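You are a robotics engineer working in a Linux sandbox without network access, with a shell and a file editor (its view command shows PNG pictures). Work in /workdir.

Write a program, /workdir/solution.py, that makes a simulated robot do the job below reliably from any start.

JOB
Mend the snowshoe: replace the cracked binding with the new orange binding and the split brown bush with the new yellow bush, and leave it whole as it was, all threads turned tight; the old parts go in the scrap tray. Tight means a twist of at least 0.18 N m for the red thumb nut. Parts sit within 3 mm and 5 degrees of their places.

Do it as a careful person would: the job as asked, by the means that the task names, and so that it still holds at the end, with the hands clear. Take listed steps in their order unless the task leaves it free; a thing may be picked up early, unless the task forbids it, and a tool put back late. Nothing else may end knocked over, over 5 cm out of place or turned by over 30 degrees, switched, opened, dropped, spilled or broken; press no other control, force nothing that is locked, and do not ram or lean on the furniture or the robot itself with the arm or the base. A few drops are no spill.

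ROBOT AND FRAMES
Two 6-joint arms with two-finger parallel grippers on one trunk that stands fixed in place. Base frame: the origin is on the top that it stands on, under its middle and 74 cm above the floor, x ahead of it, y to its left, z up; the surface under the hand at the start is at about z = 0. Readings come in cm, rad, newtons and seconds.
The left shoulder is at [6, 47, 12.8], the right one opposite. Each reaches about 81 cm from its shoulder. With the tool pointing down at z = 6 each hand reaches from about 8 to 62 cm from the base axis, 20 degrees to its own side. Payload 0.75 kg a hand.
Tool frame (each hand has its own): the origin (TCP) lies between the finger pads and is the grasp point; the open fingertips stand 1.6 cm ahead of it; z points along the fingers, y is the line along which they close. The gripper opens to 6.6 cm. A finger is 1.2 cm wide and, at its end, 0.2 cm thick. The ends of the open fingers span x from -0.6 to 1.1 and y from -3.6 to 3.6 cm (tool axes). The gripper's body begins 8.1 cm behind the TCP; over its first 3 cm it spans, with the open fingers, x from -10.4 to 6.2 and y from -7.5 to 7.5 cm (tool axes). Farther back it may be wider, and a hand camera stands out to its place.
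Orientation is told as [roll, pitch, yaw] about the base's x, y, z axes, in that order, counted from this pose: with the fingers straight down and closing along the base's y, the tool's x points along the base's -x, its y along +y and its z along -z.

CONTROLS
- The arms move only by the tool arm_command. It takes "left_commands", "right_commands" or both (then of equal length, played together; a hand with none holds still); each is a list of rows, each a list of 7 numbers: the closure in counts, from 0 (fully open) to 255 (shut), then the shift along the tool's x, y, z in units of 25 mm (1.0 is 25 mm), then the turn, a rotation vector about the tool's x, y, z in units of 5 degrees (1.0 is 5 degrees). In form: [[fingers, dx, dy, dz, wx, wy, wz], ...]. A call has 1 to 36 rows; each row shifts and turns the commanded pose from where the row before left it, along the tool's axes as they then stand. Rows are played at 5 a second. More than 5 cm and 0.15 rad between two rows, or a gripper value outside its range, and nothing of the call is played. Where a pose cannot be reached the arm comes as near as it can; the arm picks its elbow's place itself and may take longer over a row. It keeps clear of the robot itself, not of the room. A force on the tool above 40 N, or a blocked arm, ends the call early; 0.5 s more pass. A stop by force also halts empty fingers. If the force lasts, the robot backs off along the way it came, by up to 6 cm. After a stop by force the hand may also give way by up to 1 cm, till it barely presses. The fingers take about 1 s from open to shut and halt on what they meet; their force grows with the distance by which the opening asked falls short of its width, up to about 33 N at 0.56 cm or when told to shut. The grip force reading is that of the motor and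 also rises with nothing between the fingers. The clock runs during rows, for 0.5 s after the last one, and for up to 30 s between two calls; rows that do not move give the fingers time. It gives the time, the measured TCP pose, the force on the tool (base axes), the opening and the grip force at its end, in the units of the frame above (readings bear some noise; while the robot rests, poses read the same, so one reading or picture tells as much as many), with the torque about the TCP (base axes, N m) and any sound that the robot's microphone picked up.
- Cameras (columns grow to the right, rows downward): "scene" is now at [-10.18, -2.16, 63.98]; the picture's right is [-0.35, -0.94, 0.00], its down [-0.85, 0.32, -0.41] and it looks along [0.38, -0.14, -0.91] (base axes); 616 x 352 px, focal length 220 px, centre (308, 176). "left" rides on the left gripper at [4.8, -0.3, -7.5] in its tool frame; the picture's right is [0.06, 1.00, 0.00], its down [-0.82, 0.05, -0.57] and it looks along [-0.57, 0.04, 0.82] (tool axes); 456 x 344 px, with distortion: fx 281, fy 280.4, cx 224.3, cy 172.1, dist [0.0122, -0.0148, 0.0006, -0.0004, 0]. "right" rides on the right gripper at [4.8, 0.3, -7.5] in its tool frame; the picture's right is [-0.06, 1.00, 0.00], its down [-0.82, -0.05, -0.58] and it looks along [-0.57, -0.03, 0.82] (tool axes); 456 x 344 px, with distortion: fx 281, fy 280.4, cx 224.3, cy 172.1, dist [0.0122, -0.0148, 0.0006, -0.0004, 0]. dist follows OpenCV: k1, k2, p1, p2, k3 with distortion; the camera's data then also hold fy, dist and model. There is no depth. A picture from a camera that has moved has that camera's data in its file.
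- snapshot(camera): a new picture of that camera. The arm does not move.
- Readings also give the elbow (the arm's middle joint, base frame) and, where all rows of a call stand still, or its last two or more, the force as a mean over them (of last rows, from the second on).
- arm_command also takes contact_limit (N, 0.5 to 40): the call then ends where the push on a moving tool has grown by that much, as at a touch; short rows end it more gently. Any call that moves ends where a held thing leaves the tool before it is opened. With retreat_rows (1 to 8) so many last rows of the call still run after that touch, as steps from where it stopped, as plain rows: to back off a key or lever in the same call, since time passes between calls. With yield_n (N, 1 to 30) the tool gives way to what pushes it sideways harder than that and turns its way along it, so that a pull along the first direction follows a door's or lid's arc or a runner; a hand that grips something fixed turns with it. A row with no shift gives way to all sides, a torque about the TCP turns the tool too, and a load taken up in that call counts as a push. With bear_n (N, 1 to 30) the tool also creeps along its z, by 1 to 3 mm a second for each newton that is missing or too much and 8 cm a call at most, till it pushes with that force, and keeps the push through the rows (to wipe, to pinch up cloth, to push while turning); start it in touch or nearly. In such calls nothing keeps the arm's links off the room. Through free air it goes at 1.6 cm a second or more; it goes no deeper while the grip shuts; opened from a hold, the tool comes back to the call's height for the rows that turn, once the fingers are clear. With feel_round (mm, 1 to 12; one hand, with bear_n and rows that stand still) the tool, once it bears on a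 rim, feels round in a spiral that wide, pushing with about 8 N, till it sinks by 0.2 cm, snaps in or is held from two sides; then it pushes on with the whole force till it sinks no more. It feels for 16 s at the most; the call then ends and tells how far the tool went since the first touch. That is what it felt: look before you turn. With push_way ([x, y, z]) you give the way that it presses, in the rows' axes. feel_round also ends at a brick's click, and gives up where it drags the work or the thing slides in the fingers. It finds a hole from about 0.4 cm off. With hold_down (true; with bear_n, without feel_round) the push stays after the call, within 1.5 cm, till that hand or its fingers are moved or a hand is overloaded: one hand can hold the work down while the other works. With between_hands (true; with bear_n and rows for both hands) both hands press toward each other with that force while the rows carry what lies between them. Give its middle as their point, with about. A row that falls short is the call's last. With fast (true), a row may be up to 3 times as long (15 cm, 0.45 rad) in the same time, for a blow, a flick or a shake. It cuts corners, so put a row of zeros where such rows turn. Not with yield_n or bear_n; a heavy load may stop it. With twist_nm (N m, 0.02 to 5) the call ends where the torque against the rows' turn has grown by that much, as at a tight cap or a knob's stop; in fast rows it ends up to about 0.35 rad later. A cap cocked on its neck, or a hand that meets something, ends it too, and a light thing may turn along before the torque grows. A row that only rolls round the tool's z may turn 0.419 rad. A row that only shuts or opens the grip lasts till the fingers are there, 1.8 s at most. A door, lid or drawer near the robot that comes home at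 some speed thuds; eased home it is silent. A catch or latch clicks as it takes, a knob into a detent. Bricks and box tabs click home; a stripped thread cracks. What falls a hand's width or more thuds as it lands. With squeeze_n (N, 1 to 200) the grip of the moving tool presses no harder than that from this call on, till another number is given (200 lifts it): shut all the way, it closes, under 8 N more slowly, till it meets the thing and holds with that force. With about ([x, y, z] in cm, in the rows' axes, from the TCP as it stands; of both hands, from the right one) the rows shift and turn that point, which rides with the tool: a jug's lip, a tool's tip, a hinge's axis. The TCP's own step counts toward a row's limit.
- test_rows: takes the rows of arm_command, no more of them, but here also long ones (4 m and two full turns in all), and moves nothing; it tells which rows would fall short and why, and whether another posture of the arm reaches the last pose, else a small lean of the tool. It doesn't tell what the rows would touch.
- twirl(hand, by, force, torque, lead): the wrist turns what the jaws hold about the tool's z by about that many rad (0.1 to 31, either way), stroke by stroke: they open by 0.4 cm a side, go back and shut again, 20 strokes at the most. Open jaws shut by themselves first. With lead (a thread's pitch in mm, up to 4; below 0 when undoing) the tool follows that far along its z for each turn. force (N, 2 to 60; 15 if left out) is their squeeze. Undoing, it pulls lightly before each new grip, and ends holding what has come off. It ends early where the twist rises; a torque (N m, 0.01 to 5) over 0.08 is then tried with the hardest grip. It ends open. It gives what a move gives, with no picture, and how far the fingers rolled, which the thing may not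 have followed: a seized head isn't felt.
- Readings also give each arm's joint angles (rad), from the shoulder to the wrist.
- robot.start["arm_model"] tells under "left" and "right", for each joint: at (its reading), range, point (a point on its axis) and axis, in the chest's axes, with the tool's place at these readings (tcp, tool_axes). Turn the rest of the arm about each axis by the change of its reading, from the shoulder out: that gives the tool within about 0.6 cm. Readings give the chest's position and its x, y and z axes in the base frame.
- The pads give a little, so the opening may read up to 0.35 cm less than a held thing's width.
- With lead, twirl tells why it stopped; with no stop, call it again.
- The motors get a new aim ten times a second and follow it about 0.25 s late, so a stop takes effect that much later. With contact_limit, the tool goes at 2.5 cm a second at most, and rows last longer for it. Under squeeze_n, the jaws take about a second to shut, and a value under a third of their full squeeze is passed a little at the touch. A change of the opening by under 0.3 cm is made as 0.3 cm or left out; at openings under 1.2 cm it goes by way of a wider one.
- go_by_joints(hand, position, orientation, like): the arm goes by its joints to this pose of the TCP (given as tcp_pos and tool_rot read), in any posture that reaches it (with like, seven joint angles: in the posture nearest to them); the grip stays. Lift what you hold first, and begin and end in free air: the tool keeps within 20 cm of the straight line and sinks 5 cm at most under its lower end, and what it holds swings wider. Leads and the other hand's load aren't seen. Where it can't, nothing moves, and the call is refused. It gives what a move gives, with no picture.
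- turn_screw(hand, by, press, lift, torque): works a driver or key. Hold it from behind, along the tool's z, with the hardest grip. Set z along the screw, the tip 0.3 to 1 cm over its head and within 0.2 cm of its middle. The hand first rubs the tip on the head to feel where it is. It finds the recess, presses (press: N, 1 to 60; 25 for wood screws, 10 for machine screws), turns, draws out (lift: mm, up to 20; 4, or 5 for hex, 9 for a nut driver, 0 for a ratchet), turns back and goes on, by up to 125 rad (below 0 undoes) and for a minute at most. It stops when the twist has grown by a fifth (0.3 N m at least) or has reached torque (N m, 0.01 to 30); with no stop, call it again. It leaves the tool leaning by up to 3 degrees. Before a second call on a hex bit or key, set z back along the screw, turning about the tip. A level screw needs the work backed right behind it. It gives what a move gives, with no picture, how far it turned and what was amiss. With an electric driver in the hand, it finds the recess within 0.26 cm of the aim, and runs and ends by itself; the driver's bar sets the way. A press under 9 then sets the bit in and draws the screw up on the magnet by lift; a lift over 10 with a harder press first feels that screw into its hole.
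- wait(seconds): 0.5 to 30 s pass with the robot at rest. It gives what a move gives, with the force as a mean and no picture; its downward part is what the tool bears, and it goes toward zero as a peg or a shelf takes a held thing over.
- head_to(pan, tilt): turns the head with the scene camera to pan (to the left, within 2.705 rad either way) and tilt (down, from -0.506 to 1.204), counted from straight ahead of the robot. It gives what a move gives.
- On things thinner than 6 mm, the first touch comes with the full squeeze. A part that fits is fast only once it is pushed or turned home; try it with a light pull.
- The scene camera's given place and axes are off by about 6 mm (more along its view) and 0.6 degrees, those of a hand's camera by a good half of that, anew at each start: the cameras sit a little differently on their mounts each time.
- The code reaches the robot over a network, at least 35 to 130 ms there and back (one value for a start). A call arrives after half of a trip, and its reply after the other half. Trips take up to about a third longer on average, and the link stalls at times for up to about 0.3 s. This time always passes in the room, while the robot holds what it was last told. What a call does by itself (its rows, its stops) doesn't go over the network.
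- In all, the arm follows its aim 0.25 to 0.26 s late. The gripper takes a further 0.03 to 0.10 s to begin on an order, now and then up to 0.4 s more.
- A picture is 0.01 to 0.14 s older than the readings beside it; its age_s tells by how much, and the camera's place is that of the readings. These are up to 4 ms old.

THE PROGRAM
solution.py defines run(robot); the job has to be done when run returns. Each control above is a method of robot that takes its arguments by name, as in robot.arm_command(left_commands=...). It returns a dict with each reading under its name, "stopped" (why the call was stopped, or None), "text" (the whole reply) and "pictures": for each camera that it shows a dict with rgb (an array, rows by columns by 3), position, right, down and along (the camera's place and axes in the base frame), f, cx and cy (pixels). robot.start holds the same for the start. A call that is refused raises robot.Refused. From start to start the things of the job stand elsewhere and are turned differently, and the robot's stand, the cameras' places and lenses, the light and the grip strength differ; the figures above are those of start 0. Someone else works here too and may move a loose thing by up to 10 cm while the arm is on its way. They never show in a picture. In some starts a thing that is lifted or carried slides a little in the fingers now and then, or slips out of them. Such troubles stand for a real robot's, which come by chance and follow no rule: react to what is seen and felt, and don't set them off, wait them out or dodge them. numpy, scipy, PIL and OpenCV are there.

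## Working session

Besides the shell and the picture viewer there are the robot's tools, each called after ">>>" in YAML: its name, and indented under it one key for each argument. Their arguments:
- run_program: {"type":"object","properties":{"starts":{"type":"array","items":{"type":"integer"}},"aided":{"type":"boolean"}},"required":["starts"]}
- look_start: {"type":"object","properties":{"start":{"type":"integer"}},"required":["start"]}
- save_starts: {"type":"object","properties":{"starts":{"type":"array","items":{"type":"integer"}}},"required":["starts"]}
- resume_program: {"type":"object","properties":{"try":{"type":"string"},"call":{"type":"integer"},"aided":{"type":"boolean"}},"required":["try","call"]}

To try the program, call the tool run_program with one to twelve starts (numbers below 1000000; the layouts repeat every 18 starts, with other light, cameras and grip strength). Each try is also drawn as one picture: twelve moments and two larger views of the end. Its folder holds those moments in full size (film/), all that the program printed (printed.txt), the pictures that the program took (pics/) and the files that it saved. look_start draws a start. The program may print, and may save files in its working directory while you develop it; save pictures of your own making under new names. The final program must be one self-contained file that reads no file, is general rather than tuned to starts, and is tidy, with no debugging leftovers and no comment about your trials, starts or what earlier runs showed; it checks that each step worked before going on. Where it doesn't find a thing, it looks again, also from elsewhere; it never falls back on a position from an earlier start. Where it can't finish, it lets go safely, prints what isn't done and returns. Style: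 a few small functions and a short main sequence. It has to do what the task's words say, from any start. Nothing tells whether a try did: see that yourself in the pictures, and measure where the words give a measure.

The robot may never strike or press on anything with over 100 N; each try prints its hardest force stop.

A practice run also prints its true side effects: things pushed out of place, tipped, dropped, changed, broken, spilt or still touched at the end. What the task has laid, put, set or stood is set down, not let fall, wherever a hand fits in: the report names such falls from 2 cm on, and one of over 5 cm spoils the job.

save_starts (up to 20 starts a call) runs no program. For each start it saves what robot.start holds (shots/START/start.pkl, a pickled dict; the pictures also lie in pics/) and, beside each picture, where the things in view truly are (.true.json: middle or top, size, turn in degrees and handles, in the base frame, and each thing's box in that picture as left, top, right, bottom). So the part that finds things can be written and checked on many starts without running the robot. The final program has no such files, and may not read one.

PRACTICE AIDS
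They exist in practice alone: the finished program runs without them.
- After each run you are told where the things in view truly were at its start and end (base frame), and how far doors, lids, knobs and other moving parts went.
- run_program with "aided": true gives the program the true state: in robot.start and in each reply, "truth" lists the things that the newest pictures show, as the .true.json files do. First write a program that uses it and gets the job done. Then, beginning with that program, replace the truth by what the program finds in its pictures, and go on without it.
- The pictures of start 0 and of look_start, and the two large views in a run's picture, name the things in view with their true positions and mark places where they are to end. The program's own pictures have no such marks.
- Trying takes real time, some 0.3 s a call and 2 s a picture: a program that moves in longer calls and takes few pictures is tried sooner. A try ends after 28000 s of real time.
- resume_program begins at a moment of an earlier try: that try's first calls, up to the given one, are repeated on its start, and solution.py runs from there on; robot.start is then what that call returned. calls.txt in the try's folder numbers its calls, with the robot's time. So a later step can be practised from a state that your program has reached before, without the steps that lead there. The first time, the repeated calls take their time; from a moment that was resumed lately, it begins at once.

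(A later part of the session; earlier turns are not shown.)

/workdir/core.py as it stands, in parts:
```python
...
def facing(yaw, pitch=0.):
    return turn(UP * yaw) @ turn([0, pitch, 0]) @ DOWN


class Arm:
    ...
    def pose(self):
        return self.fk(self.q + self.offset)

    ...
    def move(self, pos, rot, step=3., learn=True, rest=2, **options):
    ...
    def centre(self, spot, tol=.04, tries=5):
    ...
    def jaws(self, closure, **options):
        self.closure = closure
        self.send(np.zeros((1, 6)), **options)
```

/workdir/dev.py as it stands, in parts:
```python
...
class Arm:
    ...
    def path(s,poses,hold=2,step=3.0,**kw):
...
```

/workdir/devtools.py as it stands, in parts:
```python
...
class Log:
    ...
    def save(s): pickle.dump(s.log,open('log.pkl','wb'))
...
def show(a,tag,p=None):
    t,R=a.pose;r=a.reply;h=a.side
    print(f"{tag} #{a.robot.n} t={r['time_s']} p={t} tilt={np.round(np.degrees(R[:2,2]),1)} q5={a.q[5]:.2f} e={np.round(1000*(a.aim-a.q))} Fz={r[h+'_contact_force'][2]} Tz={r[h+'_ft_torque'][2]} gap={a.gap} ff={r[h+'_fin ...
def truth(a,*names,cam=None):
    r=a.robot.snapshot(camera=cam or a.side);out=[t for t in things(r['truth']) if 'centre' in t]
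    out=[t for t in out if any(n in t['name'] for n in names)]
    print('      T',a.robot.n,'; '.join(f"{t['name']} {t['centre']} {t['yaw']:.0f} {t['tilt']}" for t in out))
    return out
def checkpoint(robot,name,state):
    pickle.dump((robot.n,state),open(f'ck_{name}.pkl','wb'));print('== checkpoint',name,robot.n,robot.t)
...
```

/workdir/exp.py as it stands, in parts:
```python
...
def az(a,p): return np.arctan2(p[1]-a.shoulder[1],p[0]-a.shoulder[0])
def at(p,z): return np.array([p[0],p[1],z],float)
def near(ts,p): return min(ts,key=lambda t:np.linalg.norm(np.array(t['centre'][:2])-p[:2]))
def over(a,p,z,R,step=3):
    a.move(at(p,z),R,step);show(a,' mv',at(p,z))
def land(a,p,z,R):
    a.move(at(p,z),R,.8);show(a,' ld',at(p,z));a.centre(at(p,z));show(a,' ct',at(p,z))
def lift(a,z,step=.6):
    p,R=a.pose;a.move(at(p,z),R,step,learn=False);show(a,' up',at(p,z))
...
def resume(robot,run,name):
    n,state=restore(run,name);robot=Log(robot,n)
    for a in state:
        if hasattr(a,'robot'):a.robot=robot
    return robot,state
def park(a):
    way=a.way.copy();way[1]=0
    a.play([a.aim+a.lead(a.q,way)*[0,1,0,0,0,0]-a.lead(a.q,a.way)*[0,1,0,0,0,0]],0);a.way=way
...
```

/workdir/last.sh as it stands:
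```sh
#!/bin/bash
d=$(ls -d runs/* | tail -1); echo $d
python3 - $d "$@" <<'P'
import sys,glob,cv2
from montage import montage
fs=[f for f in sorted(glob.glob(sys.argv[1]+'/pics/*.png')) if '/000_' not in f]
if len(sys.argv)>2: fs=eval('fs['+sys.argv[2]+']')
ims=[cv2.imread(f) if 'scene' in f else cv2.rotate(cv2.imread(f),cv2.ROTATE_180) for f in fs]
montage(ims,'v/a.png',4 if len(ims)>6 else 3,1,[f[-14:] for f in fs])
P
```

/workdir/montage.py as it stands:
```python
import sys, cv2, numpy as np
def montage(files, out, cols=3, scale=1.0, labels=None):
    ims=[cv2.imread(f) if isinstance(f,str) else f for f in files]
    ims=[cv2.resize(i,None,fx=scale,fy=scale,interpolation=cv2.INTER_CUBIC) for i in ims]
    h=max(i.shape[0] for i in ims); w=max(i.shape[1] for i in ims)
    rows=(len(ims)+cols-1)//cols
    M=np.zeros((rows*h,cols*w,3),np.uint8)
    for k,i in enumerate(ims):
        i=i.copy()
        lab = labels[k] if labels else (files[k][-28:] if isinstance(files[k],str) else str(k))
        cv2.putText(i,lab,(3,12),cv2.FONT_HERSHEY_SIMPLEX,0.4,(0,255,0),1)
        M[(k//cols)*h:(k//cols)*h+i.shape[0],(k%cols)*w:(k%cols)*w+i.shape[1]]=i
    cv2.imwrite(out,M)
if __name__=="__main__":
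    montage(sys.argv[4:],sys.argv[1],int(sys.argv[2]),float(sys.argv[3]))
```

>>> resume_program:
  try: "011_start4"
  call: 160
  aided: true

```text
start 4: the program ran to its end; ended at 346 s after 43 calls; force stops 0; side effects: binding is still touched; picture: runs/012_start4/film.png
truly, at the start (base frame, cm): orange binding middle [37.4, -38.3, 2.7], turned -79.0 degrees; yellow bush middle [37.8, -4.5, 3.1], turned -90.0 degrees; new yellow bush middle [15.1, -24.5, 0.6], turned 57.0 degrees; red thumb nut middle [37.8, -4.5, 4.4], turned -90.0 degrees; red thumb nut middle [26.2, -4.5, 4.4], turned -90.0 degrees; cracked binding middle [32.0, -1.0, 4.7], turned -90.0 degrees; scrap tray top [32.6, 40.2, 0.4], turned -104.0 degrees; blue snowshoe middle [32.0, 0.1, 2.5], turned -90.0 degrees; snowshoe leaflet middle [57.6, 4.2, 13.3], turned -90.0 degrees; scrap tray middle [32.6, 40.2, 1.8], turned -104.0 degrees
truly, at the end (base frame, cm): orange binding middle [32.6, -0.9, 9.5], turned -87.0 degrees; yellow bush middle [20.7, -25.9, 0.6], turned -31.0 degrees; new yellow bush middle [15.1, -24.5, 0.6], turned 57.0 degrees; red thumb nut middle [18.9, -17.8, 0.8], turned -106.0 degrees; red thumb nut middle [16.8, -11.8, 0.8], turned -114.0 degrees; cracked binding middle [49.8, -26.8, 2.9], turned -86.0 degrees; split brown bush middle [17.1, -2.9, 0.6], turned -10.0 degrees; scrap tray top [32.6, 40.2, 0.4], turned -104.0 degrees; blue snowshoe middle [32.0, 0.0, 2.5], turned -86.0 degrees; scrap tray middle [32.6, 40.2, 1.8], turned -104.0 degrees; snowshoe leaflet middle [57.6, 4.2, 13.3], turned -90.0 degrees
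.  -0.] Fz=2.5 Tz=0.02 gap=1.46 ff=33.0 err=[-0.7 -1.4 -0.8]
put #181 t=314.8 p=[ 49.95 -24.87   5.38] tilt=[0.2 0.3] q5=0.44 e=[ 2.  4. -1. -5.  0.  5.] Fz=6.4 Tz=0.05 gap=1.46 ff=32.9 
      T 183 cracked binding [49.8, -26.8, 2.9] -86 1
 up #184 t=318.4 p=[ 49.75 -24.79  13.86] tilt=[0.2 0.1] q5=0.44 e=[  1. -39. -14.  -1.   5.  -0.] Fz=-10.0 Tz=-0.05 gap=4.75 ff=0.1 err=[-1.3  1.  -1.4]
 mv #185 t=321.7 p=[25.92 -4.1  16.11] tilt=[0.5 0.3] q5=1.19 e=[  1. -28. -11.   4.  11.   2.] Fz=2.3 Tz=0.02 gap=4.75 ff=0.1 err=[-0.8 -1.   1.1]
      T 186 blue snowshoe [32.0, 0.0, 2.5] -86 0; snowshoe leaflet [57.6, 4.2, 13.3] -90 0
 mv #187 t=323.8 p=[32.73 -3.9   8.79] tilt=[ 0.1 -0.2] q5=1.07 e=[ -8.   1. -10.   4.  -3.  -8.] Fz=-0.9 Tz=-0.04 gap=4.75 ff=0.1 err=[-2.7  1.  -2.1]
      T 188 blue snowshoe [32.0, 0.0, 2.5] -86 0; snowshoe leaflet [57.6, 4.2, 13.3] -90 0
 mv #189 t=327.9 p=[ 30.26 -38.01  17.98] tilt=[0.2 0.3] q5=0.40 e=[  2. -21.  -1.  -3.  12.   5.] Fz=2.4 Tz=-0.09 gap=4.75 ff=0.0 err=[ 2.6 -0.1 -0.2]
      T 190 orange binding [37.4, -38.3, 2.7] -79 0
{'name': 'orange binding', 'centre': [37.4, -38.3, 2.7], 'size': [20.0, 14.2, 5.4], 'yaw': -79.0, 'tilt': 0, 'foot_top_z': [0.0, 5.4], 'handles': [[37.1, -36.7, 5.0]]}
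 mv #191 t=329.9 p=[ 36.73 -36.6   12.15] tilt=[0.1 0.2] q5=0.19 e=[ -6.  15. -19.  -6.  -4.  -3.] Fz=-2.2 Tz=-0.01 gap=4.75 ff=0.1 err=[-3.7  1.   1.5]
      T 192 orange binding [37.4, -38.3, 2.7] -79 0
 ld #194 t=333.9 p=[ 37.21 -36.58   5.87] tilt=[0.3 0.4] q5=0.18 e=[-3. 16.  1. -9. -9.  3.] Fz=8.3 Tz=0.05 gap=4.27 ff=0.0 err=[1.1 1.2 3.7]
 ct #196 t=335.8 p=[ 37.08 -36.73   5.7 ] tilt=[-0.1 -0.1] q5=0.19 e=[-4. 13. -0.  0.  0. -3.] Fz=4.2 Tz=0.02 gap=4.27 ff=0.2 err=[-0.2 -0.3  2. ]
      T 197 orange binding [37.4, -38.3, 2.7] -79 0
grip #198 t=337.2 p=[ 37.07 -36.71   5.7 ] tilt=[-0.1 -0.1] q5=0.19 e=[-5. 13. -1.  0.  0. -2.] Fz=6.7 Tz=-0.02 gap=1.73 ff=33.0 
      T 199 orange binding [37.4, -38.3, 2.7] -79 0
 up #200 t=341.0 p=[ 36.98 -36.73  13.01] tilt=[-0.4 -0.2] q5=0.19 e=[ -4. -25. -13.   1.   4.  -5.] Fz=-10.2 Tz=-0.01 gap=1.73 ff=32.6 err=[-0.8 -0.2  0.1]
      T 201 orange binding [37.4, -38.4, 10.0] -80 0
 mv #202 t=345.4 p=[31.83  0.84 12.25] tilt=[-0.2 -1. ] q5=1.07 e=[ -1.   5. -22.   7.  11.  -3.] Fz=-9.0 Tz=-0.01 gap=1.73 ff=33.2 err=[-1.1 -0.6 -7.5]
      T 203 orange binding [32.6, -0.9, 9.5] -87 1; blue snowshoe [32.0, 0.0, 2.5] -86 0; snowshoe leaflet [57.6, 4.2, 13.3] -90 0
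== checkpoint newup 203 345.4
```

```bash
cd /workdir && sed 's/; snowshoe leaflet.*//' runs/012_start4/printed.txt | cut -c1-200 | head -30; ./last.sh
```

```text
 mv #161 t=289.6 p=[32.39 -4.62 13.83] tilt=[-0.1  0.3] q5=1.07 e=[  6.   5. -20.   0.   9.   7.] Fz=-7.0 Tz=-0.01 gap=4.78 ff=0.1 err=[ 0.9 -3.2 -1.7]
      T 162 cracked binding [32.1, -1.1, 4.7] -86 0
{'name': 'cracked binding', 'centre': [32.1, -1.1, 4.7], 'size': [20.0, 14.2, 5.4], 'yaw': -86.0, 'tilt': 0, 'foot_top_z': [2.0, 7.4], 'handles': [[32.0, 0.6, 7.0]]}
 mv #163 t=291.2 p=[32.13  0.39 11.94] tilt=[ 0.1 -0.5] q5=1.05 e=[ 5.  0. -6.  3. -3. -1.] Fz=-6.6 Tz=-0.06 gap=4.78 ff=0.0 err=[ 1.3 -2.1 -0.6]
 ld #165 t=294.5 p=[31.72  0.6   7.42] tilt=[-0.2 -0. ] q5=1.06 e=[ 1.  4.  5.  2. -7.  5.] Fz=7.3 Tz=0.03 gap=4.27 ff=0.1 err=[-2.8  0.  -0.8]
 ct #169 t=298.3 p=[31.98  0.63  7.19] tilt=[ 0.7 -0.2] q5=1.06 e=[-1.  0.  4.  1. -2.  1.] Fz=5.9 Tz=0.03 gap=4.27 ff=0.1 err=[-0.2  0.3 -3.1]
      T 170 cracked binding [32.1, -1.1, 4.7] -86 0
grip #171 t=299.5 p=[31.9   0.5   6.87] tilt=[ 0.6 -0.4] q5=1.06 e=[ -1.   2. -10.   1.   7.   0.] Fz=3.9 Tz=0.03 gap=1.46 ff=32.8 
      T 172 cracked binding [32.1, -1.2, 4.7] -86 0; blue snowshoe [32.1, 0.0, 2.5] -86 0
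 up #173 t=301.5 p=[31.81  0.57  8.21] tilt=[ 0.8 -0.8] q5=1.07 e=[ -0. -53.   1.   4.  -7.  -4.] Fz=-11.0 Tz=0.03 gap=1.46 ff=33.0 err=[-0.9  0.7 -0.9]
      T 174 cracked binding [32.0, -1.2, 6.0] -87 0; blue snowshoe [32.0, 0.0, 2.5] -86 0
 up #175 t=303.3 p=[31.76  0.56  9.2 ] tilt=[ 0.9 -0.9] q5=1.07 e=[  2. -47.  -9.   0.   2.   2.] Fz=-10.2 Tz=0.01 gap=1.46 ff=32.6 err=[-0.5 -0.1 -1. ]
      T 176 cracked binding [32.0, -1.2, 7.0] -87 1; blue snowshoe [32.0, 0.0, 2.5] -86 0
 up #177 t=305.9 p=[31.49  0.67 11.87] tilt=[ 1.1 -1.1] q5=1.07 e=[ -3. -47. -10.   1.   2.  -2.] Fz=-10.0 Tz=-0.01 gap=1.46 ff=33.1 err=[-2.7  1.1 -1.3]
      T 178 cracked binding [31.8, -1.1, 9.7] -87 1; blue snowshoe [32.0, 0.0, 2.5] -86 0
== checkpoint oldup 178 305.9
 up #179 t=307.9 p=[31.39  0.86 13.76] tilt=[ 0.9 -1.4] q5=1.07 e=[  0. -12.  12.  -2. -11.  -4.] Fz=-10.7 Tz=0.0 gap=1.46 ff=33.4 err=[-1.   1.9 -2.4]
 mv #180 t=311.4 p=[ 49.93 -25.14  13.92] tilt=[-0.3  0.3] q5=0.45 e=[  0. -40.   1.  -2.  -6.  -0.] Fz=2.5 Tz=0.02 gap=1.46 ff=33.0 err=[-0.7 -1.4 -0.8]
put #181 t=314.8 p=[ 49.95 -24.87   5.38] tilt=[0.2 0.3] q5=0.44 e=[ 2.  4. -1. -5.  0.  5.] Fz=6.4 Tz=0.05 gap=1.46 ff=32.9 
      T 183 cracked binding [49.8, -26.8, 2.9] -86 1
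 up #184 t=318.4 p=[ 49.75 -24.79  13.86] tilt=[0.2 0.1] q5=0.44 e=[  1. -39. -14.  -1.   5.  -0.] Fz=-10.0 Tz=-0.05 gap=4.75 ff=0.1 err=[-1.3  1.  -1.4]
 mv #185 t=321.7 p=[25.92 -4.1  16.11] tilt=[0.5 0.3] q5=1.19 e=[  1. -28. -11.   4.  11.   2.] Fz=2.3 Tz=0.02 gap=4.75 ff=0.1 err=[-0.8 -1.   1.1]
      T 186 blue snowshoe [32.0, 0.0, 2.5] -86 0
 mv #187 t=323.8 p=[32.73 -3.9   8.79] tilt=[ 0.1 -0.2] q5=1.07 e=[ -8.   1. -10.   4.  -3.  -8.] Fz=-0.9 Tz=-0.04 gap=4.75 ff=0.1 err=[-2.7  1.  -2.1]
      T 188 blue snowshoe [32.0, 0.0, 2.5] -86 0
 mv #189 t=327.9 p=[ 30.26 -38.01  17.98] tilt=[0.2 0.3] q5=0.40 e=[  2. -21.  -1.  -3.  12.   5.] Fz=2.4 Tz=-0.09 gap=4.75 ff=0.0 err=[ 2.6 -0.1 -0.2]
      T 190 orange binding [37.4, -38.3, 2.7] -79 0
{'name': 'orange binding', 'centre': [37.4, -38.3, 2.7], 'size': [20.0, 14.2, 5.4], 'yaw': -79.0, 'tilt': 0, 'foot_top_z': [0.0, 5.4], 'handles': [[37.1, -36.7, 5.0]]}
 mv #191 t=329.9 p=[ 36.73 -36.6   12.15] tilt=[0.1 0.2] q5=0.19 e=[ -6.  15. -19.  -6.  -4.  -3.] Fz=-2.2 Tz=-0.01 gap=4.75 ff=0.1 err=[-3.7  1.   1.5]
      T 192 orange binding [37.4, -38.3, 2.7] -79 0
runs/012_start4
```

View /workdir/v/a.png

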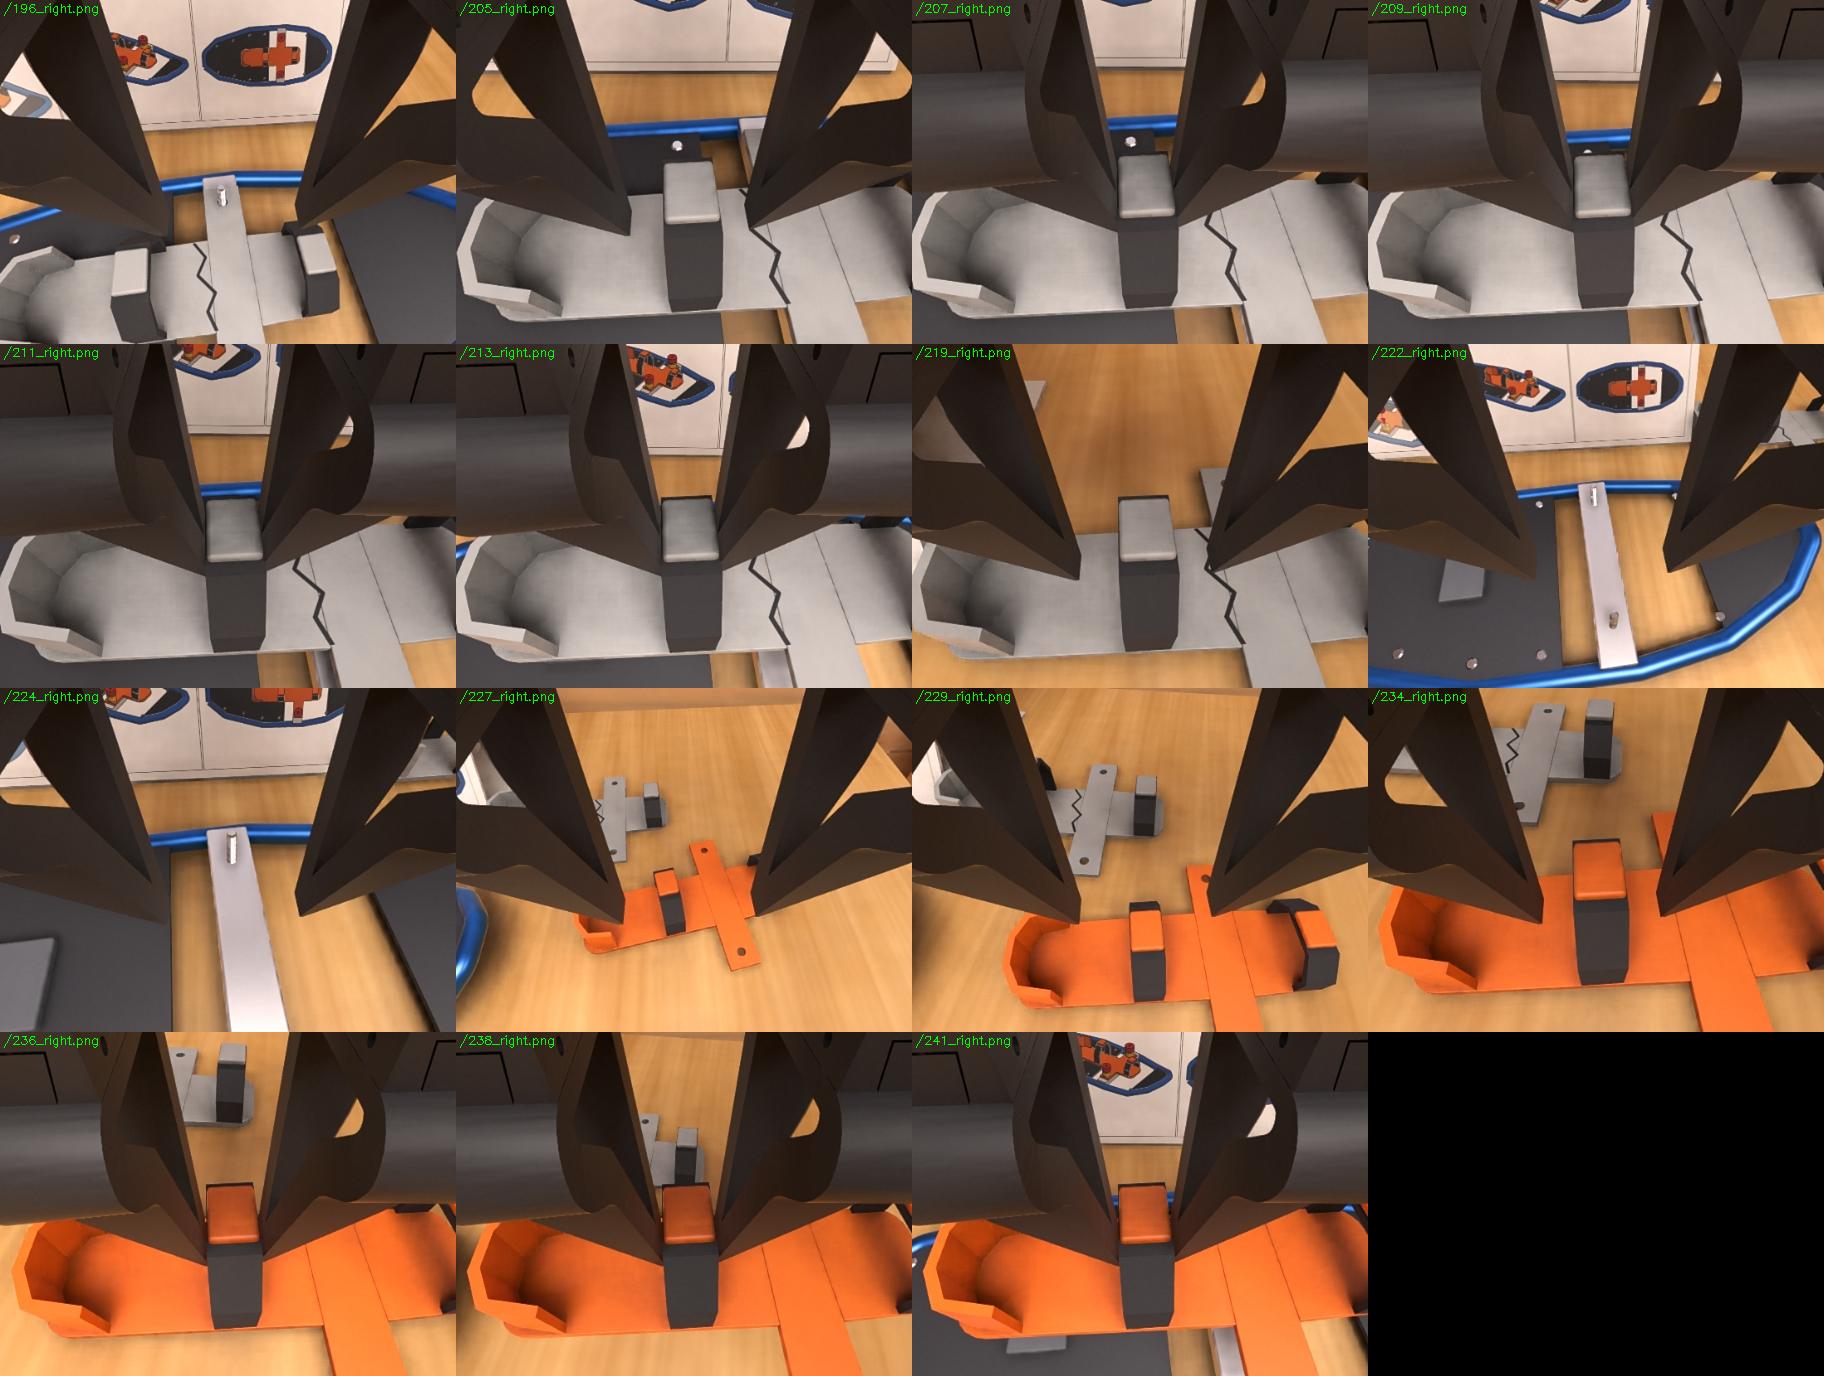

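```bash
cd /workdir && python3 - <<'P'
import cv2
from montage import montage
R=lambda n:cv2.rotate(cv2.imread(f'runs/012_start4/pics/{n}_right.png'),cv2.ROTATE_180)
ims=[R(224)[125:195,200:270],R(196)[160:230,188:258],R(222)[240:310,210:280],R(222)[120:190,192:262],R(229)[140:210,140:210],R(227)[228:298,250:320]]
montage(ims,'v/a.png',3,7,list('abcdef'))
P
```

```text
(no output)
```

View /workdir/v/a.png

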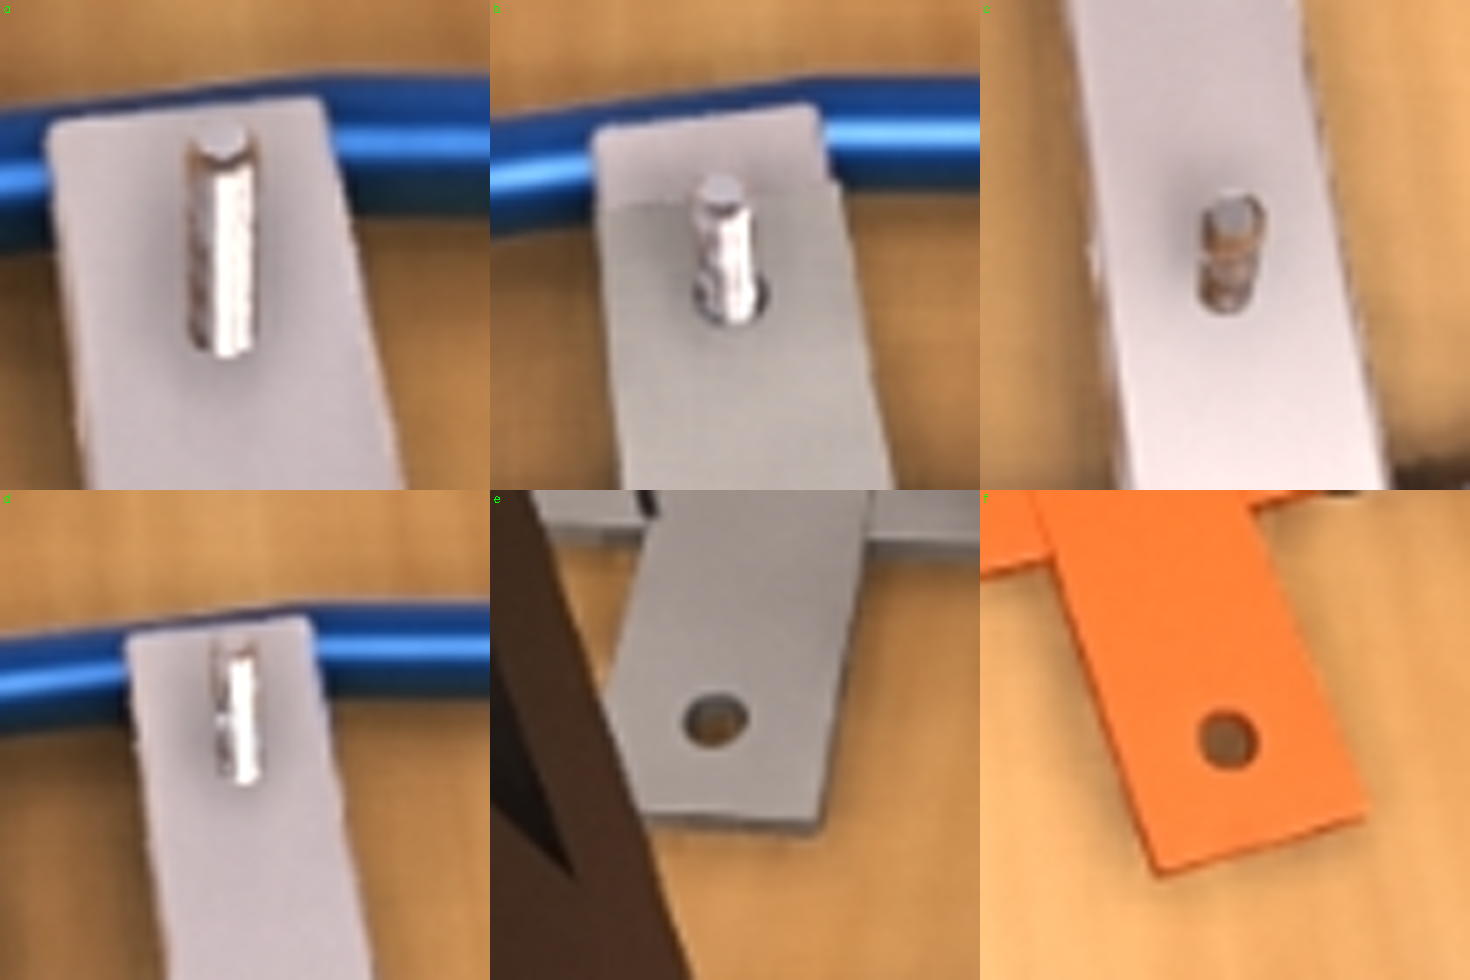

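```bash
cd /workdir
cat >> exp.py <<'P'
def down(a,p,z,R,step=.3):
    a.move(at(p,z),R,step,learn=False);show(a,' dn',at(p,z))
def pick(a,name,p,z,high=9):
    R=facing(az(a,p));over(a,p,high,R);p=np.array(near(truth(a,name),p)['centre']);a.jaws(80);land(a,p,z,R);a.jaws(255);show(a,'grip');lift(a,high,1.5)
def align(a,name,S,z,R):
    p=np.array(S,float)
    for i in range(2):
        a.move(at(p,z),R,.8);park(a);a.centre(at(p,z));show(a,' al',at(p,z));c=np.array(near(truth(a,name),S)['centre']);p=a.pose[0]+S-c
    a.centre(at(p,z));return p,a.pose[0][2]-c[2]
P
cat > solution.py <<'P'
import sys; sys.path.insert(0,'/workdir')
from exp import *
def run(robot):
    robot,(a,b)=resume(robot,'012_start4','newup')
    b.move([30,18,17],facing(-np.pi/2,-.25));truth(b,'orange','shoe')
    R=facing(np.radians(4.8));p,h=align(a,'orange',np.array([32.1,-1.1,0]),10.9,R);truth(b,'orange','shoe')
    for z in(7.3,6.9,6.3,5.5,4.7):
        down(a,p,z+h,R);truth(a,'orange','shoe');truth(b,'orange')
    a.jaws(80);lift(a,12,1.5);t=truth(a,'orange','shoe');truth(b,'orange')
    checkpoint(robot,'binding',(a,b))
    N,F=np.array([26.5,-4.9,0]),np.array([38.1,-4.2,0])
    for name,src,S in(('yellow bush',[20.7,-25.9],F),('new yellow',[15.1,-24.5],N)):
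        over(a,src,12,facing(az(a,src)));pick(a,name,np.array(src),1.85,12);R=facing(0);over(a,S,12,R)
        p,h=align(a,name,S,7,R)
        for z in(5.1,4.5,3.8,3.1):
            down(a,p,z+h,R);truth(a,name,'shoe');truth(b,'zzz')
        a.jaws(100);lift(a,12,1.5);truth(a,'bush','shoe')
    checkpoint(robot,'bushes',(a,b))
    robot.save()
P
```

```text
(no output)
```

>>> resume_program:
  try: "012_start4"
  call: 203
  aided: true

```text
start 4: the program ran to its end; ended at 478 s after 128 calls; force stops 0; side effects: none; picture: runs/013_start4/film.png
truly, at the start (base frame, cm): orange binding middle [37.4, -38.3, 2.7], turned -79.0 degrees; yellow bush middle [37.8, -4.5, 3.1], turned -90.0 degrees; new yellow bush middle [15.1, -24.5, 0.6], turned 57.0 degrees; red thumb nut middle [37.8, -4.5, 4.4], turned -90.0 degrees; red thumb nut middle [26.2, -4.5, 4.4], turned -90.0 degrees; cracked binding middle [32.0, -1.0, 4.7], turned -90.0 degrees; scrap tray top [32.6, 40.2, 0.4], turned -104.0 degrees; blue snowshoe middle [32.0, 0.1, 2.5], turned -90.0 degrees; snowshoe leaflet middle [57.6, 4.2, 13.3], turned -90.0 degrees; scrap tray middle [32.6, 40.2, 1.8], turned -104.0 degrees
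truly, at the end (base frame, cm): orange binding middle [32.4, -0.9, 4.7], turned -87.0 degrees; yellow bush middle [37.4, -2.9, 3.5], turned -174.0 degrees; new yellow bush middle [26.7, -4.7, 3.1], turned -18.0 degrees; red thumb nut middle [18.9, -17.8, 0.8], turned -106.0 degrees; red thumb nut middle [16.8, -11.8, 0.8], turned -114.0 degrees; cracked binding middle [49.8, -26.8, 2.9], turned -86.0 degrees; split brown bush middle [17.1, -2.9, 0.6], turned -10.0 degrees; scrap tray top [32.6, 40.2, 0.4], turned -104.0 degrees; blue snowshoe middle [32.2, 0.2, 2.5], turned -87.0 degrees; scrap tray middle [32.6, 40.2, 1.8], turned -104.0 degrees; snowshoe leaflet middle [57.6, 4.2, 13.3], turned -90.0 degrees
[ 1.  6.  5. 11.  6. -3.] Fz=2.9 Tz=0.06 gap=4.54 ff=0.1 err=[0.2 0.  2.5]
grip #298 t=445.5 p=[ 15.03 -24.59   2.08] tilt=[-0.6 -0.2] q5=0.05 e=[ -3.   6.   5.  13.   1. -10.] Fz=3.9 Tz=-0.01 gap=1.73 ff=32.9 
 up #299 t=448.0 p=[ 15.16 -24.82  11.77] tilt=[-0.3 -0.4] q5=0.07 e=[ -5. -13. -19.   5.   8.  -6.] Fz=-10.2 Tz=-0.09 gap=1.73 ff=32.9 err=[ 1.4 -2.3 -2.3]
 mv #300 t=451.2 p=[26.7  -5.19 11.84] tilt=[ 0.2 -0.4] q5=1.17 e=[ -4.   7. -16.   4.   1.   1.] Fz=-4.0 Tz=0.0 gap=1.73 ff=33.0 err=[ 2.  -2.9 -1.6]
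 al #307 t=459.2 p=[26.43 -4.89  6.79] tilt=[-0.8  0.5] q5=1.18 e=[ -2. -18.  -1.  -1.   1.  -5.] Fz=1.6 Tz=0.0 gap=1.73 ff=32.9 err=[-0.7  0.1 -2.1]
      T 308 new yellow bush [26.6, -4.8, 5.5] -18 2
 al #315 t=466.2 p=[26.34 -4.9   6.69] tilt=[-0.8  0.5] q5=1.17 e=[ -1. -22.   1.   3.   5.  -5.] Fz=-1.3 Tz=0.04 gap=1.73 ff=33.2 err=[ 0.1  0.9 -3.1]
      T 316 new yellow bush [26.5, -4.9, 5.3] -18 2
 dn #317 t=467.6 p=[26.41 -4.94  6.66] tilt=[-0.2  0.2] q5=1.18 e=[-3.  9.  4. -4. -6. -1.] Fz=6.0 Tz=0.02 gap=1.73 ff=32.6 err=[ 0.8 -0.4  1.7]
      T 318 new yellow bush [26.6, -4.9, 5.3] -18 1; blue snowshoe [32.1, 0.0, 2.5] -86 0; snowshoe leaflet [57.6, 4.2, 13.3] -90 0
      T 319 
 dn #320 t=469.4 p=[26.44 -4.92  6.64] tilt=[-0.1  0.5] q5=1.17 e=[ -3.  19.   9.  -3. -15.  -6.] Fz=20.8 Tz=-0.04 gap=1.73 ff=32.9 err=[ 1.  -0.2  7.5]
      T 321 new yellow bush [26.6, -4.9, 5.3] -18 1; blue snowshoe [32.1, 0.0, 2.5] -86 0; snowshoe leaflet [57.6, 4.2, 13.3] -90 0
      T 322 
 dn #323 t=471.7 p=[26.55 -4.78  6.63] tilt=[0.6 1.2] q5=1.18 e=[ -5.  32.  11.   3. -15.  -4.] Fz=28.4 Tz=0.05 gap=1.75 ff=32.8 err=[ 2.1  1.2 14.4]
      T 324 new yellow bush [26.7, -4.7, 5.3] -19 1; blue snowshoe [32.2, 0.1, 2.5] -86 0; snowshoe leaflet [57.6, 4.2, 13.3] -90 0
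      T 325 
 dn #326 t=474.6 p=[26.61 -4.65  6.61] tilt=[0.8 1.7] q5=1.17 e=[ -5.  44.  16.   2. -21.  -4.] Fz=34.4 Tz=0.01 gap=1.75 ff=33.2 err=[ 2.7  2.5 21.2]
      T 327 new yellow bush [26.8, -4.6, 5.3] -19 1; blue snowshoe [32.2, 0.2, 2.5] -87 0; snowshoe leaflet [57.6, 4.2, 13.3] -90 0
      T 328 
 up #330 t=478.2 p=[26.7  -4.86 11.77] tilt=[ 0.3 -0.4] q5=1.17 e=[ -7. -38. -13.   9.   5.  -9.] Fz=-10.1 Tz=-0.06 gap=4.06 ff=0.0 err=[ 1.9  0.3 -2.3]
      T 331 yellow bush [37.4, -2.9, 3.5] -174 90; new yellow bush [26.7, -4.7, 3.1] -18 0; split brown bush [17.1, -2.9, 0.6] -10 0; blue snowshoe [32.2, 0.2, 2.5] -87 0; snowshoe leaflet [57.6, 4.2, 13.3] -90 0
== checkpoint bushes 331 478.2
```

```bash
cd /workdir && sed 's/; snowshoe leaflet.*//' runs/013_start4/printed.txt | grep -v 'T [0-9]* $' | cut -c1-190 | head -62; ./last.sh "[0,2,4,6,8,10,12,14,16,19,21,22,23,25,27,29][0]:" >/dev/null 2>&1; ls runs/013_start4/pics/*.png | xargs -n1 basename | tr '\n' ' '
```

```text
      T 205 orange binding [32.6, -0.9, 9.5] -87 1; blue snowshoe [32.0, 0.0, 2.5] -86 0
 al #207 t=352.5 p=[32.13 -1.1  10.45] tilt=[ 0.2 -0.1] q5=1.03 e=[ -5. -20.  -9.   5.   5.  -7.] Fz=-4.8 Tz=-0.05 gap=1.73 ff=33.3 err=[ 0.3  0.  -4.5]
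      T 208 orange binding [32.9, -2.8, 7.7] -86 0
 al #215 t=359.8 p=[31.25  0.66 10.84] tilt=[-0.  -0.5] q5=1.06 e=[ -3. -24.  -6.   7.   4.  -4.] Fz=-5.4 Tz=-0.06 gap=1.73 ff=33.2 err=[-0.8  0.6 -0.6]
      T 216 orange binding [32.0, -1.0, 8.1] -86 0
      T 222 orange binding [32.2, -1.1, 7.9] -86 0; blue snowshoe [32.0, 0.0, 2.5] -86 0
 dn #223 t=366.4 p=[31.48  0.68 10.23] tilt=[ 0.6 -0.1] q5=1.05 e=[ -8. -47.  17.  11. -15.  -6.] Fz=4.5 Tz=0.02 gap=1.73 ff=32.7 err=[1.2 1.2 3.7]
      T 224 orange binding [32.3, -1.0, 7.5] -86 1; blue snowshoe [32.0, 0.0, 2.5] -86 0
      T 225 orange binding [32.3, -1.0, 7.5] -86 1
 dn #226 t=368.3 p=[31.55  0.63 10.26] tilt=[0.6 0.5] q5=1.05 e=[ -5. -36.  13.   6. -13.  -2.] Fz=2.4 Tz=0.0 gap=1.73 ff=33.0 err=[1.9 0.7 8.1]
      T 227 orange binding [32.3, -1.0, 7.5] -86 1; blue snowshoe [32.0, 0.0, 2.5] -86 0
      T 228 orange binding [32.3, -1.0, 7.5] -86 1
 dn #229 t=370.6 p=[31.6   0.69  9.55] tilt=[0.8 0.8] q5=1.05 e=[-5. 13.  6.  8. -1. -2.] Fz=3.1 Tz=0.09 gap=1.63 ff=33.4 err=[2.5 1.3 6.9]
      T 230 orange binding [32.3, -1.2, 7.1] -87 6; blue snowshoe [32.0, -0.1, 2.5] -86 0
      T 231 orange binding [32.3, -1.2, 7.1] -87 6
 dn #232 t=373.0 p=[31.63  0.81  8.87] tilt=[0.9 0.9] q5=1.06 e=[-5. 11. 14.  7. -5. -8.] Fz=9.5 Tz=0.06 gap=1.61 ff=33.0 err=[2.8 2.5 8.2]
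      T 233 orange binding [32.3, -1.3, 6.8] -88 12; blue snowshoe [32.0, -0.1, 2.5] -86 0
      T 234 orange binding [32.3, -1.3, 6.8] -88 12
 dn #235 t=375.5 p=[31.69  0.94  8.86] tilt=[1.3 1.7] q5=1.06 e=[ -5.  24.  17.   7.  -5. -13.] Fz=16.5 Tz=-0.05 gap=1.58 ff=32.8 err=[ 3.4  3.8 16. ]
      T 236 orange binding [32.3, -1.2, 6.8] -88 12; blue snowshoe [32.0, -0.1, 2.5] -86 0
      T 237 orange binding [32.3, -1.2, 6.8] -88 12
 up #239 t=378.7 p=[31.44  0.49 12.  ] tilt=[0.4 0.1] q5=1.05 e=[ -6. -34. -33.   3.  17.  -6.] Fz=-6.4 Tz=-0.05 gap=4.49 ff=0.0 err=[-0.7 -1.3  0. ]
      T 240 orange binding [32.3, -1.2, 6.8] -88 12; blue snowshoe [32.0, -0.1, 2.5] -86 0
      T 241 orange binding [32.3, -1.2, 6.8] -88 12
== checkpoint binding 241 378.7
 mv #242 t=381.9 p=[ 20.86 -25.99  12.09] tilt=[ 0.2 -0.1] q5=0.05 e=[ -2. -21.   2.   6.   4.  -3.] Fz=-0.5 Tz=-0.09 gap=4.49 ff=0.0 err=[ 1.6 -0.9  0.9]
 mv #243 t=383.3 p=[ 20.75 -25.89  11.98] tilt=[0.3 0.1] q5=0.06 e=[-1.  4. -1.  5.  1. -1.] Fz=5.7 Tz=0.04 gap=4.49 ff=0.0 err=[ 0.5  0.1 -0.2]
      T 244 yellow bush [20.7, -25.9, 0.6] -31 0; new yellow bush [15.1, -24.5, 0.6] 57 0
 ld #246 t=387.8 p=[ 20.88 -25.62   2.1 ] tilt=[0.4 0.5] q5=0.06 e=[-0.  6.  6.  1. -4. -2.] Fz=9.0 Tz=0.06 gap=4.49 ff=0.0 err=[1.8 2.8 2.5]
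 ct #251 t=392.6 p=[ 20.68 -26.     1.99] tilt=[-0.  -0.6] q5=0.06 e=[-3.  4.  5.  8. -5. -4.] Fz=3.2 Tz=-0.01 gap=4.49 ff=0.0 err=[-0.2 -1.   1.4]
grip #252 t=393.8 p=[ 20.65 -25.98   1.99] tilt=[-0.2 -0.4] q5=0.05 e=[-0.  4.  4.  1. -5.  3.] Fz=4.0 Tz=0.06 gap=1.85 ff=33.0 
 up #253 t=396.3 p=[ 20.68 -25.95  12.04] tilt=[ 0.1 -0.4] q5=0.05 e=[ -3. -19. -14.   7.   8.  -3.] Fz=-12.0 Tz=0.01 gap=1.85 ff=32.8 err=[0.4 0.3 0.4]
 mv #254 t=399.4 p=[38.12 -3.83 11.72] tilt=[-0.  -0.2] q5=0.98 e=[ -7. -13.  10.   3.  -4.   1.] Fz=-6.6 Tz=0.0 gap=1.82 ff=32.9 err=[ 0.2  3.7 -2.8]
 al #261 t=407.3 p=[38.12 -4.31  7.11] tilt=[-0.3  0.1] q5=0.99 e=[ -2. -18.   5.  14.  -9.  -3.] Fz=3.2 Tz=0.08 gap=1.82 ff=32.8 err=[ 0.2 -1.1  1.1]
      T 262 yellow bush [38.4, -4.4, 5.8] -86 0; new yellow bush [15.1, -24.5, 0.6] 57 0
 al #269 t=414.3 p=[37.76 -4.09  7.28] tilt=[0.1 0.1] q5=0.99 e=[ -1. -14.  10.   2.  -8.  -4.] Fz=3.0 Tz=0.01 gap=1.82 ff=32.9 err=[-0.6  0.1  2.8]
      T 270 yellow bush [38.0, -4.2, 6.0] -86 0; new yellow bush [15.1, -24.5, 0.6] 57 0
 dn #276 t=421.1 p=[37.97 -4.13  7.1 ] tilt=[1.  0.5] q5=0.99 e=[-7. 15.  3. 10. -0. -6.] Fz=14.4 Tz=0.0 gap=1.82 ff=32.6 err=[ 1.1 -0.3  7.4]
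      T 277 yellow bush [38.2, -4.2, 5.8] -86 1; new yellow bush [15.1, -24.5, 0.6] 57 0; blue snowshoe [32.0, -0.1, 2.5] -86 0
 dn #279 t=423.4 p=[38.   -4.11  7.1 ] tilt=[0.9 0.8] q5=0.99 e=[ -5.  22.  12.   6. -13.  -4.] Fz=16.2 Tz=0.09 gap=1.82 ff=33.2 err=[ 1.4 -0.1 13.4]
      T 280 yellow bush [38.3, -4.2, 5.8] -86 1; new yellow bush [15.1, -24.5, 0.6] 57 0; blue snowshoe [32.0, -0.1, 2.5] -86 0
 dn #282 t=426.1 p=[38.07 -4.03  7.08] tilt=[1.3 1.3] q5=0.99 e=[ -5.  33.  13.   6. -14.  -5.] Fz=25.7 Tz=0.09 gap=1.82 ff=33.1 err=[ 2.1  0.6 20.2]
      T 283 yellow bush [38.3, -4.1, 5.8] -86 2; new yellow bush [15.1, -24.5, 0.6] 57 0; blue snowshoe [32.0, -0.1, 2.5] -86 0
 dn #285 t=429.3 p=[38.17 -3.92  7.08] tilt=[1.8 2. ] q5=0.99 e=[ -5.  47.  13.   6. -11.  -4.] Fz=32.9 Tz=0.09 gap=1.82 ff=32.6 err=[ 3.   1.7 27.2]
      T 286 yellow bush [38.4, -4.0, 5.8] -85 2; new yellow bush [15.1, -24.5, 0.6] 57 0; blue snowshoe [32.1, 0.0, 2.5] -86 0
 up #289 t=432.9 p=[37.93 -4.26 11.89] tilt=[ 0.3 -0.2] q5=0.99 e=[ -6. -44.  -9.   3.  -1.  -5.] Fz=-9.2 Tz=-0.04 gap=4.03 ff=0.1 err=[ 0.  -0.9 -1.1]
      T 290 yellow bush [37.3, -3.1, 3.5] -173 90; new yellow bush [15.1, -24.5, 0.6] 57 0; split brown bush [17.1, -2.9, 0.6] -10 0; blue snowshoe [32.1, 0.0, 2.5] -86 0
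 mv #291 t=436.3 p=[ 14.73 -24.82  11.79] tilt=[ 0.2 -0.4] q5=0.08 e=[-13. -11.  -4.   8.   1. -24.] Fz=2.3 Tz=0.0 gap=4.03 ff=0.0 err=[-3.7 -3.2 -2.1]
 mv #292 t=437.6 p=[ 15.06 -24.65  12.02] tilt=[0.4 0.1] q5=0.05 e=[-10.   3. -11.   7.   2. -11.] Fz=-5.8 Tz=-0.02 gap=4.03 ff=0.1 err=[-0.4 -1.5  0.2]
      T 293 new yellow bush [15.1, -24.5, 0.6] 57 0
 ld #295 t=442.4 p=[ 15.55 -24.25   2.13] tilt=[0.7 0.8] q5=0.05 e=[  1.   7.   6.   9.  -1. -10.] Fz=8.4 Tz=0.0 gap=4.54 ff=0.1 err=[4.5 2.5 2.8]
 ct #297 t=444.3 p=[ 15.12 -24.5    2.1 ] tilt=[-0.6  0.1] q5=0.05 e=[ 1.  6.  5. 11.  6. -3.] Fz=2.9 Tz=0.06 gap=4.54 ff=0.1 err=[0.2 0.  2.5]
grip #298 t=445.5 p=[ 15.03 -24.59   2.08] tilt=[-0.6 -0.2] q5=0.05 e=[ -3.   6.   5.  13.   1. -10.] Fz=3.9 Tz=-0.01 gap=1.73 ff=32.9 
 up #299 t=448.0 p=[ 15.16 -24.82  11.77] tilt=[-0.3 -0.4] q5=0.07 e=[ -5. -13. -19.   5.   8.  -6.] Fz=-10.2 Tz=-0.09 gap=1.73 ff=32.9 err=[ 1.4 -2.3 -2.3]
 mv #300 t=451.2 p=[26.7  -5.19 11.84] tilt=[ 0.2 -0.4] q5=1.17 e=[ -4.   7. -16.   4.   1.   1.] Fz=-4.0 Tz=0.0 gap=1.73 ff=33.0 err=[ 2.  -2.9 -1.6]
 al #307 t=459.2 p=[26.43 -4.89  6.79] tilt=[-0.8  0.5] q5=1.18 e=[ -2. -18.  -1.  -1.   1.  -5.] Fz=1.6 Tz=0.0 gap=1.73 ff=32.9 err=[-0.7  0.1 -2.1]
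      T 308 new yellow bush [26.6, -4.8, 5.5] -18 2
 al #315 t=466.2 p=[26.34 -4.9   6.69] tilt=[-0.8  0.5] q5=1.17 e=[ -1. -22.   1.   3.   5.  -5.] Fz=-1.3 Tz=0.04 gap=1.73 ff=33.2 err=[ 0.1  0.9 -3.1]
      T 316 new yellow bush [26.5, -4.9, 5.3] -18 2
 dn #317 t=467.6 p=[26.41 -4.94  6.66] tilt=[-0.2  0.2] q5=1.18 e=[-3.  9.  4. -4. -6. -1.] Fz=6.0 Tz=0.02 gap=1.73 ff=32.6 err=[ 0.8 -0.4  1.7]
      T 318 new yellow bush [26.6, -4.9, 5.3] -18 1; blue snowshoe [32.1, 0.0, 2.5] -86 0
 dn #320 t=469.4 p=[26.44 -4.92  6.64] tilt=[-0.1  0.5] q5=1.17 e=[ -3.  19.   9.  -3. -15.  -6.] Fz=20.8 Tz=-0.04 gap=1.73 ff=32.9 err=[ 1.  -0.2  7.5]
241_right.png 243_left.png 246_right.png 254_right.png 261_left.png 263_right.png 264_left.png 266_right.png 267_left.png 269_right.png 270_left.png 272_right.png 273_left.png 275_right.png 276_left.png 279_right.png 280_left.png 284_right.png 303_right.png 311_right.png 318_right.png 319_left.png 321_right.png 322_left.png 325_right.png 326_left.png 328_right.png 329_left.png 332_right.png 335_right.png 351_right.png 359_right.png 361_right.png 362_left.png 364_right.png 365_left.png 367_right.png 368_left.png 370_right.png 371_left.png 375_right.png 
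```

```bash
cd /workdir && python3 - <<'P'
import cv2
from montage import montage
ns='243_left 261_left 267_left 273_left 280_left 272_right 311_right 319_left 332_right 359_right 361_right 362_left'.split()
montage([cv2.rotate(cv2.imread(f'runs/013_start4/pics/{n}.png'),cv2.ROTATE_180) for n in ns],'v/a.png',4,1,ns)
P
```

```text
(no output)
```

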